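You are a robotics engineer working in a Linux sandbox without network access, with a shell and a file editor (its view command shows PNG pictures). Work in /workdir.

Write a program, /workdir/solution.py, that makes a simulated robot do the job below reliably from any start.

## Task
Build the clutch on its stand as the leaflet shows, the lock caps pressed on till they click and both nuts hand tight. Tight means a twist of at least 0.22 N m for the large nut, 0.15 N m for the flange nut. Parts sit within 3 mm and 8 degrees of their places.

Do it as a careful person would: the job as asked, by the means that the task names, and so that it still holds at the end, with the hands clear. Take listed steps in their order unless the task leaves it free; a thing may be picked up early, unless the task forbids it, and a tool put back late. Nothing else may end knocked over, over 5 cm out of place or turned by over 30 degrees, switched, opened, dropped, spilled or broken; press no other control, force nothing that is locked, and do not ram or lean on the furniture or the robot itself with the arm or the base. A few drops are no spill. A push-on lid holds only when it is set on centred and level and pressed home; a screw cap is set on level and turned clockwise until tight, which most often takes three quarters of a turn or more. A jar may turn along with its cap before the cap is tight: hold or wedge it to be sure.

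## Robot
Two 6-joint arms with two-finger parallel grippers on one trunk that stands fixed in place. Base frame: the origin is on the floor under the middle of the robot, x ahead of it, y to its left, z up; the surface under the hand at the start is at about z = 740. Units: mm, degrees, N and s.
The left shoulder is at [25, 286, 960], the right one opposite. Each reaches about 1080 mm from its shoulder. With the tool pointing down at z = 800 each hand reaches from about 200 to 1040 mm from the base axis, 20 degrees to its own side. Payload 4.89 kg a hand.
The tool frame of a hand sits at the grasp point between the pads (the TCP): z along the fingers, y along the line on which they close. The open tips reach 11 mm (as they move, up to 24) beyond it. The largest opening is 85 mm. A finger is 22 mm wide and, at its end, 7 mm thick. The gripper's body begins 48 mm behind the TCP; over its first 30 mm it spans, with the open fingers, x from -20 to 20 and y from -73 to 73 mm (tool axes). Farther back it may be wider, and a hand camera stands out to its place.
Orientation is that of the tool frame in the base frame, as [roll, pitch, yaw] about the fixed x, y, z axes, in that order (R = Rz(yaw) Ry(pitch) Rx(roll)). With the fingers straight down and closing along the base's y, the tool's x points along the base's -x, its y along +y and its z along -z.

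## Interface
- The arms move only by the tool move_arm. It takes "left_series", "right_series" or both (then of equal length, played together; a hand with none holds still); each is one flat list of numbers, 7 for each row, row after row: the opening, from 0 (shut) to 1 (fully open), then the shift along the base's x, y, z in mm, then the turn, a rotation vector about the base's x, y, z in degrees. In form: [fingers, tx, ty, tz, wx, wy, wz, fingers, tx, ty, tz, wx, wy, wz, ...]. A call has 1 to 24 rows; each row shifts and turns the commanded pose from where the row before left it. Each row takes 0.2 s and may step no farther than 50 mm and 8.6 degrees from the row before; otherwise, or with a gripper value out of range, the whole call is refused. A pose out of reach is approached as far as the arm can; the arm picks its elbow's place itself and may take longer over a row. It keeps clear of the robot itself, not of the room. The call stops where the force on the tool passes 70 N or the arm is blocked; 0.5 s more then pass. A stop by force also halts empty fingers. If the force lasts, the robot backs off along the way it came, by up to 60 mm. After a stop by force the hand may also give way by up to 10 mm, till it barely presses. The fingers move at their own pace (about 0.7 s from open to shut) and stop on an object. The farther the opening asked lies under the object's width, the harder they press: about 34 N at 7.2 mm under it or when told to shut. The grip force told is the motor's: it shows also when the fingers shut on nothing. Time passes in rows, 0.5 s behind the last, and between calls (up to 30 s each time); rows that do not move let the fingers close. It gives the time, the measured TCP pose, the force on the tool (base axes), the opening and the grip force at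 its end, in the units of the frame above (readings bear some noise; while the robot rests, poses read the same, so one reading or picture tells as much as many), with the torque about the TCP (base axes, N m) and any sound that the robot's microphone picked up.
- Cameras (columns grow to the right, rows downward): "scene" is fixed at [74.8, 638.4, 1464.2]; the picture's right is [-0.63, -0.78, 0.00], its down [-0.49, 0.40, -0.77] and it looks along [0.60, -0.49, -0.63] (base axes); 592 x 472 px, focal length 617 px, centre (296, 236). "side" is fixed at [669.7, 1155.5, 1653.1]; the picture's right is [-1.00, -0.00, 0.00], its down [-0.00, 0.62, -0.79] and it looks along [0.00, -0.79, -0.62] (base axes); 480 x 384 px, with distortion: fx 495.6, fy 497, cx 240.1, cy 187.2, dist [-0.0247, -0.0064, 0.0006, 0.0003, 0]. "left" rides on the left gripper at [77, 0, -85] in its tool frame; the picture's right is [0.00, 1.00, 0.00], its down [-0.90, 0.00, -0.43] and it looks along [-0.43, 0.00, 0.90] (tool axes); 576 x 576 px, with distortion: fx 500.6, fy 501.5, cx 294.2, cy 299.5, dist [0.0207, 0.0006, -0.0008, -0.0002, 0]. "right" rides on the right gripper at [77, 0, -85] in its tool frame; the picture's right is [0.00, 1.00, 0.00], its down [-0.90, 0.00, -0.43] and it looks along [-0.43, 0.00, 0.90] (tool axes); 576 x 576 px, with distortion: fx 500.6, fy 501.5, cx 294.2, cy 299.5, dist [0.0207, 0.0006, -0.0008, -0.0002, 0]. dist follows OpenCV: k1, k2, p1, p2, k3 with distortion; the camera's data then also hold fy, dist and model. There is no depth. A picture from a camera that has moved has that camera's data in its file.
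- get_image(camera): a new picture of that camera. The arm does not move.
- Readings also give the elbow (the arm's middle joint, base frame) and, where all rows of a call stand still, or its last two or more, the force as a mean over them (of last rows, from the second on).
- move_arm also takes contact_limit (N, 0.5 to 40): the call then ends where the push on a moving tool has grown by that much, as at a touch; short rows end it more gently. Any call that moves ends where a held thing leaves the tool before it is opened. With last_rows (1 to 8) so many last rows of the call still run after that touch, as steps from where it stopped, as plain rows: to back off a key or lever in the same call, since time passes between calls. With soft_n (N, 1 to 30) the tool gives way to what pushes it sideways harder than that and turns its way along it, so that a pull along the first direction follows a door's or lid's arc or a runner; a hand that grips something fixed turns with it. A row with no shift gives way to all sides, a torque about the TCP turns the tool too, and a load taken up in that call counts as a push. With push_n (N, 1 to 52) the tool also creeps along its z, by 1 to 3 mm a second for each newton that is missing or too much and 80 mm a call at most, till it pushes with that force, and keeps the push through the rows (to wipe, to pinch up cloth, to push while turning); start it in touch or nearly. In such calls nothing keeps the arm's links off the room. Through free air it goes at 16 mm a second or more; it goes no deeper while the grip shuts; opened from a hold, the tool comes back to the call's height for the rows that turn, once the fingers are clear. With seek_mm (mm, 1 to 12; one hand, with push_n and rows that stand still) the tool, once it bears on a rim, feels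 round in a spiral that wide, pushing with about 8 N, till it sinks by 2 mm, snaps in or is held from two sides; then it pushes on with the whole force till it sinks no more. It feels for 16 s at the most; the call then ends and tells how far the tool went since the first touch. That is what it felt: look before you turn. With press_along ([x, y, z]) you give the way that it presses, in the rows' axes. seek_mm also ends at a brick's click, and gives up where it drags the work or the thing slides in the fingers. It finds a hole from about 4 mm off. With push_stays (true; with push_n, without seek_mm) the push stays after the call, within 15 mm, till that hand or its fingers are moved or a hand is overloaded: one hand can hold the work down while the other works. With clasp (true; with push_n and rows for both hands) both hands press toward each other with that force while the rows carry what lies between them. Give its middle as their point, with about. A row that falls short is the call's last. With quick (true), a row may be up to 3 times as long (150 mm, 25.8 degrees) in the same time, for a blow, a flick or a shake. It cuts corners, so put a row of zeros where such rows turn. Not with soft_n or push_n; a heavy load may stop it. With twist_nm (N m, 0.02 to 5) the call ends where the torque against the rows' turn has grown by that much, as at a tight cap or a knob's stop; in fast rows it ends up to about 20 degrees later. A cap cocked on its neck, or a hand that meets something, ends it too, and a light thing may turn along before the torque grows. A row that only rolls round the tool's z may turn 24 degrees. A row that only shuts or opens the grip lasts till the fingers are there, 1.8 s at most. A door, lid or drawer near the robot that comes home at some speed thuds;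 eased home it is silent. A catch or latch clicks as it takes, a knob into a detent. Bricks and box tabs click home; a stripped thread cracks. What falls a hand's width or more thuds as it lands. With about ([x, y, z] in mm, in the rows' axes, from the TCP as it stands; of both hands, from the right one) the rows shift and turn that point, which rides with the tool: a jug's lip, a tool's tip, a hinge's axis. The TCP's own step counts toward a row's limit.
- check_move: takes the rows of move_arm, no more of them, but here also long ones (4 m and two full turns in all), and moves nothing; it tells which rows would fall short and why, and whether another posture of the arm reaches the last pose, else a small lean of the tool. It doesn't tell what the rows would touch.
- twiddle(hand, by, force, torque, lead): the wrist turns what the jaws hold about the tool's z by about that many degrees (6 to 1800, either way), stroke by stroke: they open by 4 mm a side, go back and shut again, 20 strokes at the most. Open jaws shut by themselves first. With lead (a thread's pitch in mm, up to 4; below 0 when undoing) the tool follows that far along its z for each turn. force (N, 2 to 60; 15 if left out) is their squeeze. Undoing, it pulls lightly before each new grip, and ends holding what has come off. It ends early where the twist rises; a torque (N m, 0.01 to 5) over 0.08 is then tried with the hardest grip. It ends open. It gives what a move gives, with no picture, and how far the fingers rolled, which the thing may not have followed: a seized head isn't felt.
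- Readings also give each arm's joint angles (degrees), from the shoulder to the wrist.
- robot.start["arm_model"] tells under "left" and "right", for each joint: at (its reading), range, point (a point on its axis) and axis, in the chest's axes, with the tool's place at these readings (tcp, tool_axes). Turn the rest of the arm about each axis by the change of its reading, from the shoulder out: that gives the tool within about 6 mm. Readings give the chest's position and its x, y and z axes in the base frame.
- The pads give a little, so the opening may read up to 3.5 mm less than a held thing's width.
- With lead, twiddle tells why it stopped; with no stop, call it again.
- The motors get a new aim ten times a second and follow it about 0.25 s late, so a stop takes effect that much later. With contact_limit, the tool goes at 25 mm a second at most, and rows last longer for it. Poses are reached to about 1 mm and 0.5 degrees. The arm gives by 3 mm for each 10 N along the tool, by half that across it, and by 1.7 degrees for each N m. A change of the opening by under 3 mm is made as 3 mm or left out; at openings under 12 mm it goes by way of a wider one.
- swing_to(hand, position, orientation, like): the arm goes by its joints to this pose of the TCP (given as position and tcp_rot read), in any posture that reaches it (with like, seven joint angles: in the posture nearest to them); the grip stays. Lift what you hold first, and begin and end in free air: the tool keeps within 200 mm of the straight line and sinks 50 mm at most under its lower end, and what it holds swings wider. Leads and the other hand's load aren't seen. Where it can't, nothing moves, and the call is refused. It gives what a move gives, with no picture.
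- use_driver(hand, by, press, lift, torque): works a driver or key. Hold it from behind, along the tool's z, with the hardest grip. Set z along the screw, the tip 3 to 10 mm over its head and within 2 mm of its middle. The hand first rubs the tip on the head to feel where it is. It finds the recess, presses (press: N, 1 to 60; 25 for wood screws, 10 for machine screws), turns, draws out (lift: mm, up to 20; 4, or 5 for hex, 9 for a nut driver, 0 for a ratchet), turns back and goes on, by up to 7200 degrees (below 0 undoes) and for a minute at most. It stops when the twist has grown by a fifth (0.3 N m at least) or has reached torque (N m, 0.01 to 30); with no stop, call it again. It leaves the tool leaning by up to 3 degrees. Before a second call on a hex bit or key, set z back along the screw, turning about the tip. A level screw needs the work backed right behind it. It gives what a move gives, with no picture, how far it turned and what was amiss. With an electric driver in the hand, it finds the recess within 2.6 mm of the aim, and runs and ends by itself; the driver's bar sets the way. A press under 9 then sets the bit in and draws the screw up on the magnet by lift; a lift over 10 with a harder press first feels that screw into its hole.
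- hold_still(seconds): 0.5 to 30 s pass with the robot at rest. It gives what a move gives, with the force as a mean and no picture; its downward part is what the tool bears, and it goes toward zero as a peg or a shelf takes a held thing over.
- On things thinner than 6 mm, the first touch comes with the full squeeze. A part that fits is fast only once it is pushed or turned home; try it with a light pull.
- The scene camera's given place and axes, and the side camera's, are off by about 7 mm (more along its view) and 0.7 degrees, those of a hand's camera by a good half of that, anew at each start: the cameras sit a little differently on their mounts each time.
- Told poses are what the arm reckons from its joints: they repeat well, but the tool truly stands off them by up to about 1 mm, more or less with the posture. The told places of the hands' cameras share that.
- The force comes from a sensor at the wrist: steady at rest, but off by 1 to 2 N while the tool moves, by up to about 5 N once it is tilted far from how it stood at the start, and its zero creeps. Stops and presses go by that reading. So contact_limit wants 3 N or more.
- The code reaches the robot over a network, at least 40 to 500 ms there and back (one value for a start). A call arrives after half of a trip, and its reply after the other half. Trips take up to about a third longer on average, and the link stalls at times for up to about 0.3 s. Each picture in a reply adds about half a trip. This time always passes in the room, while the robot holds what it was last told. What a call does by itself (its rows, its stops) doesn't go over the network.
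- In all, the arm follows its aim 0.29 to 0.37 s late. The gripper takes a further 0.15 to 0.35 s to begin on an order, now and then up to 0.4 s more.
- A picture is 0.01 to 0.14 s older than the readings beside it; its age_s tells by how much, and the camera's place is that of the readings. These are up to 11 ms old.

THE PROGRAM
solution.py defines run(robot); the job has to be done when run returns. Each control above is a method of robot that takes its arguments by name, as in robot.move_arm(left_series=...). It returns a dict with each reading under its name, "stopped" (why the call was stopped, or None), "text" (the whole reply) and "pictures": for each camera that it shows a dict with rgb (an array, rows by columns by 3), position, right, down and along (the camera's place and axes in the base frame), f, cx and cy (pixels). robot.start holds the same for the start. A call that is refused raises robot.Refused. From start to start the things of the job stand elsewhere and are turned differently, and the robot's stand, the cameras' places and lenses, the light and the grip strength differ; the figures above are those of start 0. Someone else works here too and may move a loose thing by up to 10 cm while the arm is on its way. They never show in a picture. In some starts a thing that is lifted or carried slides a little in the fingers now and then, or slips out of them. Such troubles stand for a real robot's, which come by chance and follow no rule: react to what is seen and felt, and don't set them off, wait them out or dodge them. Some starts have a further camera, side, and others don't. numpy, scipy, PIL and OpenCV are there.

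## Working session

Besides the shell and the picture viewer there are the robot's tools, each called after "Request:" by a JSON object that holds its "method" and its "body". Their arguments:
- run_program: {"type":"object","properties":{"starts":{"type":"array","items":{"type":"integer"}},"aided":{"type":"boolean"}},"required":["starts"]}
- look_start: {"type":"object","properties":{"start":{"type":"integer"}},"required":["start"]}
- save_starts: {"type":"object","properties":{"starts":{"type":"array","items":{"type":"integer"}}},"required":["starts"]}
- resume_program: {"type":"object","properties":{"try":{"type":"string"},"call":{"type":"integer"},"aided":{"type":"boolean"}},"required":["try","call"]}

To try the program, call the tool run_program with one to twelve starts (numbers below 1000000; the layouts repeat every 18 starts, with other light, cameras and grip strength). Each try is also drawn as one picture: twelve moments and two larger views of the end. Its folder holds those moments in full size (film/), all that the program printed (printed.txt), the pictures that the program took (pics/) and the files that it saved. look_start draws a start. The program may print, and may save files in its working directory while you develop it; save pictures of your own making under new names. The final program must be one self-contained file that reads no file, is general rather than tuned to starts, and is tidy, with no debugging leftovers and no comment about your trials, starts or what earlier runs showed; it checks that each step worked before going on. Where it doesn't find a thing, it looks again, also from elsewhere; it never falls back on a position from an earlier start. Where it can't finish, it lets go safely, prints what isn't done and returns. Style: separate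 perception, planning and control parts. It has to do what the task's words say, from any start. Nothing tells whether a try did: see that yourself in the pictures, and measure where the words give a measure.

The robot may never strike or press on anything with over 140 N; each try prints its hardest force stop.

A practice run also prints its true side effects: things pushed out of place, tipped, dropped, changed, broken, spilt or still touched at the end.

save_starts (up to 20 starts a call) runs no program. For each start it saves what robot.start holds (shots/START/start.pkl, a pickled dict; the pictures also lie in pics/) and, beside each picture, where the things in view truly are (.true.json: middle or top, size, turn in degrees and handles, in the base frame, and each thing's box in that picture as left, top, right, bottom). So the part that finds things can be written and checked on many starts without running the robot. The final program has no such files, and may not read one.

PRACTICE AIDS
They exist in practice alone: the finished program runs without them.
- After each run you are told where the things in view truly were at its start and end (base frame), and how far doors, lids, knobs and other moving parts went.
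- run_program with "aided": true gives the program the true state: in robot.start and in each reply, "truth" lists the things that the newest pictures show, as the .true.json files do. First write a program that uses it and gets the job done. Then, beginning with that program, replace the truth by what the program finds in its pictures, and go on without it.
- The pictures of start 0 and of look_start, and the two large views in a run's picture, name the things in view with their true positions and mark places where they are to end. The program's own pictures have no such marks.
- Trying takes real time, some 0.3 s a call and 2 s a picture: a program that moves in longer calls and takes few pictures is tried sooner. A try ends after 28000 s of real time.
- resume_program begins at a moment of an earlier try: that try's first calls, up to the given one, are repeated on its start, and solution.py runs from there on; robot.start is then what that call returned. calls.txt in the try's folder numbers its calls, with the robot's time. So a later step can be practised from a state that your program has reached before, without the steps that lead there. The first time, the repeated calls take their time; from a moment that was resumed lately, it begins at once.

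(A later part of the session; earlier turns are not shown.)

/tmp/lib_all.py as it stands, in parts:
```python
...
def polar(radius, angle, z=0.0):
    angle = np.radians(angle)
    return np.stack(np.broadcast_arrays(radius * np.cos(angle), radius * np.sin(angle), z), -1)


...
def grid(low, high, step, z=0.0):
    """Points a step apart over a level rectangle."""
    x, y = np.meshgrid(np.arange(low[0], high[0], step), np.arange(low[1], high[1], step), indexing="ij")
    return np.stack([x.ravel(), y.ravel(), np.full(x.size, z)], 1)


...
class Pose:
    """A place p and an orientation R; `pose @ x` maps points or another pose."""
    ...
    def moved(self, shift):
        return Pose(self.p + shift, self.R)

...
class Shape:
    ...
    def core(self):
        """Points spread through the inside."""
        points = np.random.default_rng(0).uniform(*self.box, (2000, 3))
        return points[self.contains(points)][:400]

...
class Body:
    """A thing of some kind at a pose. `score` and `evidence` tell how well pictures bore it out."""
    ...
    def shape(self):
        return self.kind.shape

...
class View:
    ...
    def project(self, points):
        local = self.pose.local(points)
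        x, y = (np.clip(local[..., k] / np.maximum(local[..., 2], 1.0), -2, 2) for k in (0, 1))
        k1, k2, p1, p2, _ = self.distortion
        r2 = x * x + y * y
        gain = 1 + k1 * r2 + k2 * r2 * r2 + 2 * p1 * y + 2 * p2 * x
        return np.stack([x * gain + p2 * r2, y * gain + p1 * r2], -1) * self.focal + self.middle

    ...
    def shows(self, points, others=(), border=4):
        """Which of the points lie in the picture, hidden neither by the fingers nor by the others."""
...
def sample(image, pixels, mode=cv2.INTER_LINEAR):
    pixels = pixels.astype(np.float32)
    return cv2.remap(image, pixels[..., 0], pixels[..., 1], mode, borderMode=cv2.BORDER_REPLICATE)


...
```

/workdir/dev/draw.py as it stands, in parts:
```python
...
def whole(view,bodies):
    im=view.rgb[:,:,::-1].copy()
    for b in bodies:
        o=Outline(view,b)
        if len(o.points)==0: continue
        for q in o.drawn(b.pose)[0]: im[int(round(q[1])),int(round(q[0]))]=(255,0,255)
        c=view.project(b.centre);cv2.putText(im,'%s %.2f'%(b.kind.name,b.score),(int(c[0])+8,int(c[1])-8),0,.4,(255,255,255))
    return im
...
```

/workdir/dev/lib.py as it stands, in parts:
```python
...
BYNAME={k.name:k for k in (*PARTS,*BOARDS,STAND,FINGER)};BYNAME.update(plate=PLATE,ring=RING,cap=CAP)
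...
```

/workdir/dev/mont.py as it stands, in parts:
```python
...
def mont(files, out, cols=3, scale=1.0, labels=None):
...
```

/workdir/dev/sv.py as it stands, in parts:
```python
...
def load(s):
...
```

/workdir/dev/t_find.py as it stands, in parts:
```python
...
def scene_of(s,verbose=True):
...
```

```bash
cd /workdir/dev && python3 - <<'E' > /dev/null
from t_find import *
ims=[]
for s,side in((8,'left'),(12,'left'),(15,'right')):
    sc,SV=scene_of(s);ims+=[whole(v,sc.loose+list(sc.boards.values())) for v in SV[side]]
mont(ims,'/workdir/view/a.png',4,.68)
E
```

```text
(no output)
```

View /workdir/view/a.png

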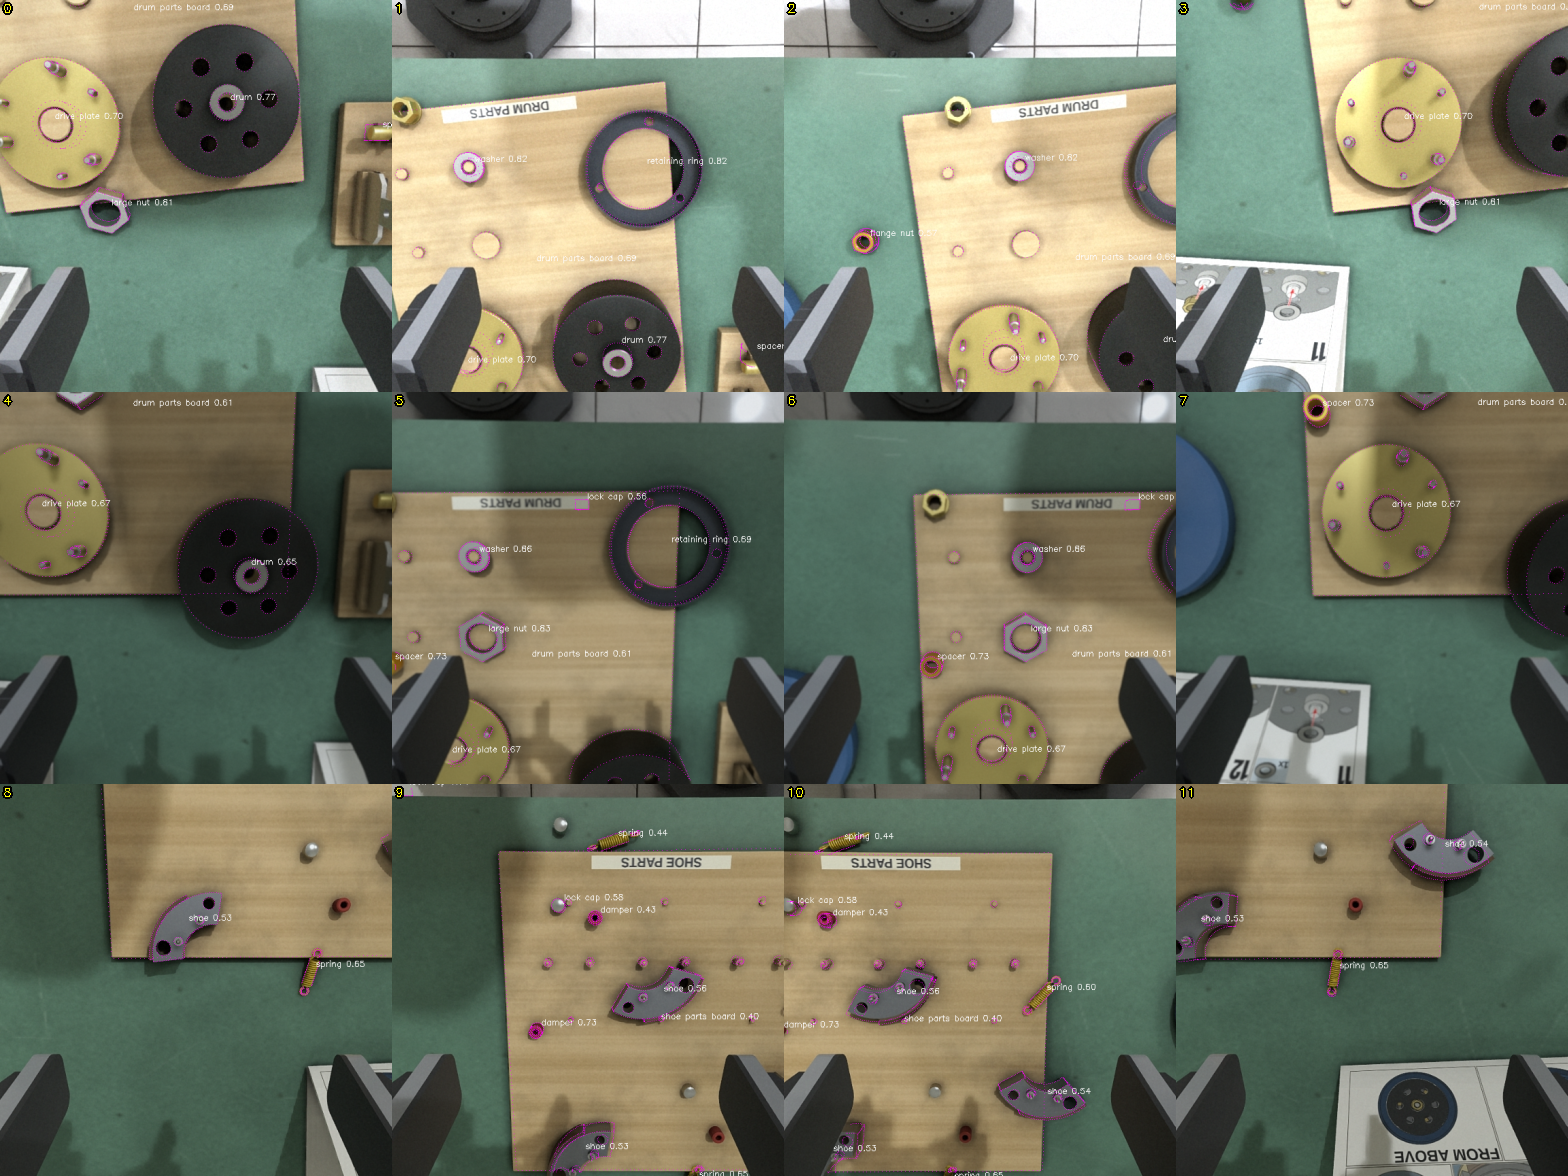

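```bash
cd /workdir/dev && python3 - <<'E'
from sv import *
import collections
P=collections.defaultdict(list)
for s in range(18):
    D=load(s);S=pickle.load(open(f'../data/scene{s}.pkl','rb'))
    for side,(vs,sp) in D.items():
        mat=np.median(np.vstack([sample(v.tints,v.project(sp+polar(95,np.arange(0,360,3)))[None])[0] for v in vs if v.e['name']=='stand']),0)
        for v in vs:
            if v.e['name']!='survey': continue
            v.pose=v.pose.moved(D['left'][1]-sp);v.mat=mat
            for n,p,R,sc in S['loose']:
                if sc<.6 or(n=='spacer' and s in(8,9)): continue
                b=Body(BYNAME[n],Pose(p,R));c=b.pose@b.shape.core[:60];c=c[v.shows(c)]
                if len(c): P[n].append(sample(v.tints,v.project(c)[None])[0]-mat)
            n,p,R=S['boards'][side];c=Pose(p,R)@grid((-135,-130),(10,40),7,9);c=c[v.shows(c)]
            if len(c): P['wood'].append(sample(v.tints,v.project(c)[None])[0]-mat)
ims=[]
for n in P:
    a=np.vstack(P[n]);H=np.histogram2d(a[:,1],a[:,0],bins=(100,75),range=((-1.5,.5),(-.1,1.4)))[0];im=cv2.resize(np.uint8(255*(H/H.max())**.35),None,fx=3,fy=3,interpolation=0);im=cv2.cvtColor(im,8)
    for x in(0,.5,1): im[::3,int((x+.1)*150)]=(0,0,255)
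    for y in(0,-.5,-1): im[int((y+1.5)*150),::3]=(0,0,255)
    ims.append(im)
mont(ims,'../view/a.png',6,labels=list(P))
E
```

```text
(no output)
```

View /workdir/view/a.png

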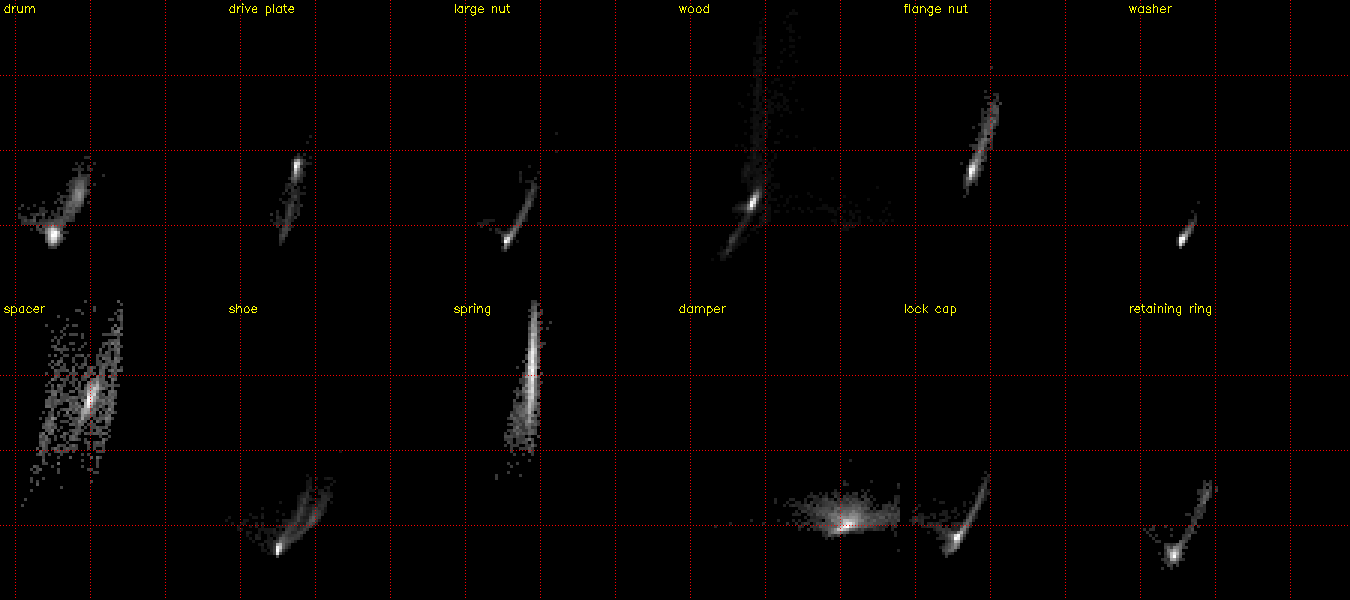

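```bash
cd /workdir; ls; ls src dev dev/data | head -120; wc -l src/*; cat src/00_head.py src/10_geometry.py src/20_shapes.py
```

```text
data
dev
old
pics
runs
shots
solution.py
src
start0
view
dev:
ba.py
base0.py
build.py
c0.py
draw.py
last.sh
lib.py
m0.py
mont.py
mosaic0.py
mount0.pkl
ph.py
showlog.py
sv.py
t_find.py
truth.py
x1.py
x2.py
x3.py
x4.py

src:
00_head.py
10_geometry.py
20_shapes.py
22_parts.py
30_vision.py
32_finding.py
40_reach.py
50_control.py
   13 src/00_head.py
  108 src/10_geometry.py
  285 src/20_shapes.py
  156 src/22_parts.py
  235 src/30_vision.py
  214 src/32_finding.py
   64 src/40_reach.py
   82 src/50_control.py
 1157 total
"""Builds the centrifugal clutch on its stand in the order of the leaflet.

Parts of this file: geometry, models of the parts, perception, planning, control, and the job.
Lengths are in mm, angles in degrees, forces in N.
"""
from dataclasses import dataclass, field
from functools import cache, cached_property

import cv2
import numpy as np
from scipy import ndimage
from scipy.optimize import least_squares
from scipy.spatial.transform import Rotation
# ======================================================================================
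# Geometry
# ======================================================================================

X, Y, Z = np.eye(3)


def length(v):
    return np.linalg.norm(v, axis=-1)


def unit(v):
    v = np.asarray(v, float)
    return v / np.maximum(length(v)[..., None], 1e-9)


def dot(a, b):
    return np.sum(a * b, axis=-1)


def turn(vector):
    """The rotation matrix of a rotation vector."""
    return cv2.Rodrigues(np.radians(np.asarray(vector, float)))[0]


def turn_vector(matrix):
    return Rotation.from_matrix(matrix).as_rotvec(degrees=True)


def swing(a, b):
    """The shortest rotation vector that takes direction a to direction b."""
    axis = np.cross(a, b)
    return unit(axis) * np.degrees(np.arctan2(length(axis), dot(a, b)))


def polar(radius, angle, z=0.0):
    angle = np.radians(angle)
    return np.stack(np.broadcast_arrays(radius * np.cos(angle), radius * np.sin(angle), z), -1)


def bearing(v):
    return np.degrees(np.arctan2(v[1], v[0]))


def wrap(angle, period=360.0):
    return (angle + period / 2) % period - period / 2


def flat(v):
    return np.asarray(v, float) * (1, 1, 0)


def grid(low, high, step, z=0.0):
    """Points a step apart over a level rectangle."""
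    x, y = np.meshgrid(np.arange(low[0], high[0], step), np.arange(low[1], high[1], step), indexing="ij")
    return np.stack([x.ravel(), y.ravel(), np.full(x.size, z)], 1)


def inside(outline, points):
    """How far each point lies inside the outline, seen from above; below 0 if it lies outside."""
    corners = np.array(outline[:, :2], np.float32)
    return np.array([cv2.pointPolygonTest(corners, (float(x), float(y)), True) for x, y, _ in points])


def hull(points):
    return points[cv2.convexHull(np.array(points[:, :2], np.float32), returnPoints=False).ravel()]


class Pose:
    """A place p and an orientation R; `pose @ x` maps points or another pose."""

    def __init__(self, p=(0, 0, 0), R=None):
        self.p = np.array(p, float)
        self.R = np.eye(3) if R is None else R

    def __matmul__(self, other):
        if isinstance(other, Pose):
            return Pose(self @ other.p, self.R @ other.R)
        return np.asarray(other, float) @ self.R.T + self.p

    def inverse(self):
        return Pose(-self.p @ self.R, self.R.T)

    def local(self, points):
        return (points - self.p) @ self.R

    def moved(self, shift):
        return Pose(self.p + shift, self.R)

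    def turned(self, vector, about):
        R = turn(vector)
        return Pose(about + R @ (self.p - about), R @ self.R)

    @property
    def axis(self):
        return self.R[:, 2]

    @property
    def yaw(self):
        return bearing(turn(swing(self.axis, Z)) @ self.R[:, 0])

    @property
    def tilt(self):
        return np.degrees(np.arccos(np.clip(self.R[2, 2], -1, 1)))


def upright(p, yaw=0.0):
    return Pose(p, turn(Z * yaw))
# ======================================================================================
# Models: shapes with edges to look for and a body that hides and hinders
# ======================================================================================

class Shape:
    """A rigid body, built up of turned and extruded pieces."""

    def __init__(self, spacing=1.0, cell=0.25):
        self.spacing, self.cell = spacing, cell
        self._creases = []      # point, tangent, normals of the two faces, hollow, weight
        self._tubes = []        # point on the axis, tangent, radius, weight
        self._fills = []        # functions that give the lowest and highest z over x, y
        self._bores = []
        self._skin = []

    def _angles(self, radius):
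        count = int(np.clip(2 * np.pi * radius / self.spacing, 12, 120))
        return np.arange(count) * 360 / count

    def _along(self, a, b, spacing=None):
        count = max(1, round(length(b - a) / (spacing or self.spacing)))
        return a + (b - a) * ((np.arange(count) + 0.5) / count)[:, None]

    def _crease(self, points, tangent, one, other, hollow=False, weight=1.0):
        columns = np.broadcast_arrays(points, tangent, one, other)
        self._creases.append(np.hstack([*columns, np.tile([hollow, weight], (len(points), 1))]))

    def _tube(self, points, tangent, radius, weight=1.0):
        columns = np.broadcast_arrays(points, tangent)
        self._tubes.append(np.hstack([*columns, np.tile([radius, weight], (len(points), 1))]))

    def lathe(self, profile, at=(0, 0, 0)):
        """Adds a turned piece: corners (r, z, weight of that edge), outward, up and inward."""
        at, profile = np.array(at, float), np.array(profile, float)
        corners = profile[:, :2]
        ahead = np.roll(corners, -1, 0)
        for k, (r, z, weight) in enumerate(profile):
            into, out = unit(corners[k] - corners[k - 1]), unit(ahead[k] - corners[k])
            angles = self._angles(r)
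            if weight > 0:
                self._crease(at + polar(r, angles, z), polar(1, angles + 90),
                             polar(into[1], angles, -into[0]), polar(out[1], angles, -out[0]),
                             into[0] * out[1] < into[1] * out[0], weight)
            if out[1] > 0.999 and ahead[k, 1] - z > 2.5:
                self._tube(self._along(at + Z * z, at + Z * ahead[k, 1]), Z, r)
            for ring_r, ring_z in [corners[k], *self._along(corners[k], ahead[k], 3.0)]:
                self._skin.append(at + polar(ring_r, self._angles(ring_r), ring_z))

        def fill(x, y):
            r = np.hypot(x - at[0], y - at[1])
            low, high = np.full(r.shape, np.inf), np.full(r.shape, -np.inf)
            for (r0, z0), (r1, z1) in zip(corners, ahead):
                if r0 != r1:
                    over = (r >= min(r0, r1)) & (r <= max(r0, r1))
                    z = at[2] + z0 + (r[over] - r0) * (z1 - z0) / (r1 - r0)
                    low[over], high[over] = np.minimum(low[over], z), np.maximum(high[over], z)
            return low, high

        self._fills.append(fill)
        return self

    def prism(self, outline, low, high, foot=0.5):
        """Adds a piece with upright sides over an anticlockwise outline."""
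        outline = flat(outline)
        for before, a, b in zip(np.roll(outline, 1, 0), outline, np.roll(outline, -1, 0)):
            points, tangent = self._along(a, b), unit(b - a)
            side, last_side = np.cross(tangent, Z), np.cross(unit(a - before), Z)
            self._crease(points + Z * high, tangent, side, Z)
            self._crease(points + Z * low, tangent, side, -Z, weight=foot)
            if side @ last_side < 0.7:
                self._crease(self._along(a + Z * low, a + Z * high), Z, side, last_side, weight=foot)
            for z in np.linspace(low, high, 2 + int((high - low) / 4)):
                self._skin.append(np.vstack([a, points]) + Z * z)
        face = grid(outline.min(0), outline.max(0), max(3.0, self.spacing))
        self._skin.append(face[inside(outline, face) > 0] + Z * high)

        def fill(x, y):
            mask = np.zeros(x.shape, np.uint8)
            cells = (outline[:, 1::-1] - (y[0, 0], x[0, 0])) / self.cell
            cv2.fillPoly(mask, [np.round(cells).astype(np.int32)], 1)
            return np.where(mask, low, np.inf), np.where(mask, high, -np.inf)

        self._fills.append(fill)
        return self

    def bore(self, at, radius, low, high, weight=1.0, foot=0.3):
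        """Drills a hole through all pieces."""
        angles = self._angles(radius)
        for z, face, share in ((high, Z, 1.0), (low, -Z, foot)):
            self._crease(flat(at) + polar(radius, angles, z), polar(1, angles + 90),
                         polar(-1, angles), face, weight=weight * share)
        self._bores.append((at[0], at[1], radius))
        return self

    def wire(self, path, radius, weight=1.0):
        """Adds a round rod along a level path."""
        pieces = [(self._along(a, b), unit(b - a)) for a, b in zip(path[:-1], path[1:])]
        for points, tangent in pieces:
            self._tube(points, tangent, radius, weight)
            self._skin += [points + turn(tangent * a) @ Z * radius for a in range(0, 360, 30)]

        def fill(x, y):
            gap = np.full(x.shape, np.inf)
            for a, b in zip(path[:-1], path[1:]):
                tx, ty, _ = unit(b - a)
                run, off = (x - a[0]) * tx + (y - a[1]) * ty, (y - a[1]) * tx - (x - a[0]) * ty
                beside = (run > -self.cell) & (run < length(b - a) + self.cell)
                gap = np.where(beside, np.minimum(gap, abs(off)), gap)
            half = np.where(gap < radius, np.sqrt(np.maximum(radius ** 2 - gap ** 2, 0)), -np.inf)
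            return path[0][2] - half, path[0][2] + half

        self._fills.append(fill)
        return self

    @cached_property
    def creases(self):
        rows = np.vstack(self._creases + [np.zeros((0, 14))])
        return rows[rows[:, 13] > 0]

    @cached_property
    def tubes(self):
        return np.vstack(self._tubes + [np.zeros((0, 8))])

    @cached_property
    def skin(self):
        """Points spread over the surface."""
        return np.unique(np.round(np.vstack(self._skin), 2), axis=0)

    @cached_property
    def box(self):
        return np.array([self.skin.min(0), self.skin.max(0)])

    @cached_property
    def centre(self):
        return self.box.mean(0)

    @cached_property
    def radius(self):
        return length(self.skin - self.centre).max()

    @cached_property
    def _spans(self):
        """The lowest and highest z of the slightly shrunken body over a grid."""
        x, y = np.meshgrid(*(np.arange(a - 1, b + 1, self.cell) for a, b in self.box.T[:2]),
                           indexing="ij")
        low, high = np.full(x.shape, np.inf, np.float32), np.full(x.shape, -np.inf, np.float32)
        for fill in self._fills:
            piece_low, piece_high = fill(x, y)
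            low[:], high[:] = np.minimum(low, piece_low), np.maximum(high, piece_high)
        for at_x, at_y, radius in self._bores:
            high[np.hypot(x - at_x, y - at_y) < radius] = -np.inf
        return ndimage.maximum_filter(low, 3) + 0.2, ndimage.minimum_filter(high, 3) - 0.2

    def span(self, points):
        """The lowest and highest z of the body over each point."""
        low, high = self._spans
        cells = np.round((points[..., :2] - self.box[0, :2] + 1) / self.cell).astype(int)
        i, j = (np.clip(cells[..., k], 0, low.shape[k] - 1) for k in (0, 1))
        return low[i, j], high[i, j]

    def contains(self, points):
        low, high = self.span(points)
        return (points[..., 2] > low) & (points[..., 2] < high)

    @cached_property
    def core(self):
        """Points spread through the inside."""
        points = np.random.default_rng(0).uniform(*self.box, (2000, 3))
        return points[self.contains(points)][:400]

    def hides(self, points, eye):
        """Which of the points the body hides from the eye."""
        rays = unit(eye - points)
        walls = (self.box[:, None] - points) / np.where(abs(rays) < 1e-9, 1e-9, rays)
        enter, leave = np.maximum(walls.min(0).max(1), 0.4), walls.max(0).min(1)
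        hidden = enter < leave
        if hidden.any():
            steps = enter[hidden, None] + (leave - enter)[hidden, None] * np.linspace(0, 1, 32) ** 1.5
            way = points[hidden, None] + rays[hidden, None] * steps[..., None]
            hidden[hidden] = self.contains(way).any(1)
        return hidden

    def edges(self, eye):
        """Points, tangents and weights of the edges that show from the eye."""
        creases, tubes = self.creases, self.tubes
        sight = unit(eye - creases[:, :3])
        one, other = dot(sight, creases[:, 6:9]) > 0.03, dot(sight, creases[:, 9:12]) > 0.03
        creases = creases[np.where(creases[:, 12] > 0, one & other, one | other)]
        toward = eye - tubes[:, :3]
        toward -= tubes[:, 3:6] * dot(toward, tubes[:, 3:6])[:, None]
        aslant = length(toward) > tubes[:, 6] + 0.12 * length(eye - tubes[:, :3])
        tubes, toward = tubes[aslant], toward[aslant]
        sine = tubes[:, 6:7] / length(toward)[:, None]
        middle = tubes[:, :3] + unit(toward) * sine * tubes[:, 6:7]
        aside = np.cross(tubes[:, 3:6], unit(toward)) * np.sqrt(1 - sine ** 2) * tubes[:, 6:7]
        points = np.vstack([creases[:, :3], middle + aside, middle - aside])
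        tangents = np.vstack([creases[:, 3:6], tubes[:, 3:6], tubes[:, 3:6]])
        weights = np.concatenate([creases[:, 13], tubes[:, 7], tubes[:, 7]])
        weights = weights * length(np.cross(tangents, unit(eye - points)))
        shown = ~self.hides(points, eye)
        return points[shown], tangents[shown], weights[shown]


class Group(Shape):
    """Bodies that move as one."""

    def __init__(self, members):
        super().__init__()
        self.members = list(members)
        self._skin = [member.skin for member in members]

    def hides(self, points, eye):
        return np.any([member.hides(points, eye) for member in self.members], 0)

    def edges(self, eye):
        found = []
        for member in self.members:
            points, tangents, weights = member.shape.edges(member.pose.local(eye))
            found.append((member.pose @ points, tangents @ member.pose.R.T, weights))
        points, tangents, weights = (np.concatenate(column) for column in zip(*found))
        shown = ~self.hides(points, eye)
        return points[shown], tangents[shown], weights[shown]


@dataclass
class Grip:
    """Where a part may be held between the pads."""
    at: np.ndarray      # midway between the pads, at the top of the faces that they hold
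    across: float       # the bearing along which the fingers close
    width: float
    depth: float        # how far the tips should reach below `at`
    least: float        # and how far they must
    play: float = 7.0   # how far `at` may lie off the middle of the pads
    cost: float = 0.0


@dataclass(eq=False)
class Kind:
    name: str
    shape: Shape
    colour: str = ""
    count: int = 1
    period: int = 360           # of its symmetry about z; 0 if it is round
    reversible: bool = False    # the same either way up
    rests: tuple = (0,)         # turns about x in which it may lie
    grips: tuple = ()
    squeeze: float = 10.0       # how far under its width the fingers are told to close


@dataclass(eq=False)
class Body:
    """A thing of some kind at a pose. `score` and `evidence` tell how well pictures bore it out."""
    kind: Kind
    pose: Pose
    score: float = 0.0
    evidence: float = 0.0

    @property
    def shape(self):
        return self.kind.shape

    @property
    def centre(self):
        return self.pose @ self.shape.centre

    @cached_property
    def skin(self):
        return self.pose @ self.shape.skin

    def at(self, pose):
        return Body(self.kind, pose, self.score, self.evidence)

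    def contains(self, points):
        return self.shape.contains(self.pose.local(points))

    def hides(self, points, eye):
        return self.shape.hides(self.pose.local(points), self.pose.local(eye))

    def near(self, other, gap=0.0):
        return length(self.centre - other.centre) < self.shape.radius + other.shape.radius + gap

    def clashes(self, other):
        """Whether the two claim much the same space."""
        return self.near(other) and any(a.contains(b.pose @ b.shape.core).mean() > 0.25
                                        for a, b in ((self, other), (other, self)))ls: cannot access 'dev/data': No such file or directory
```

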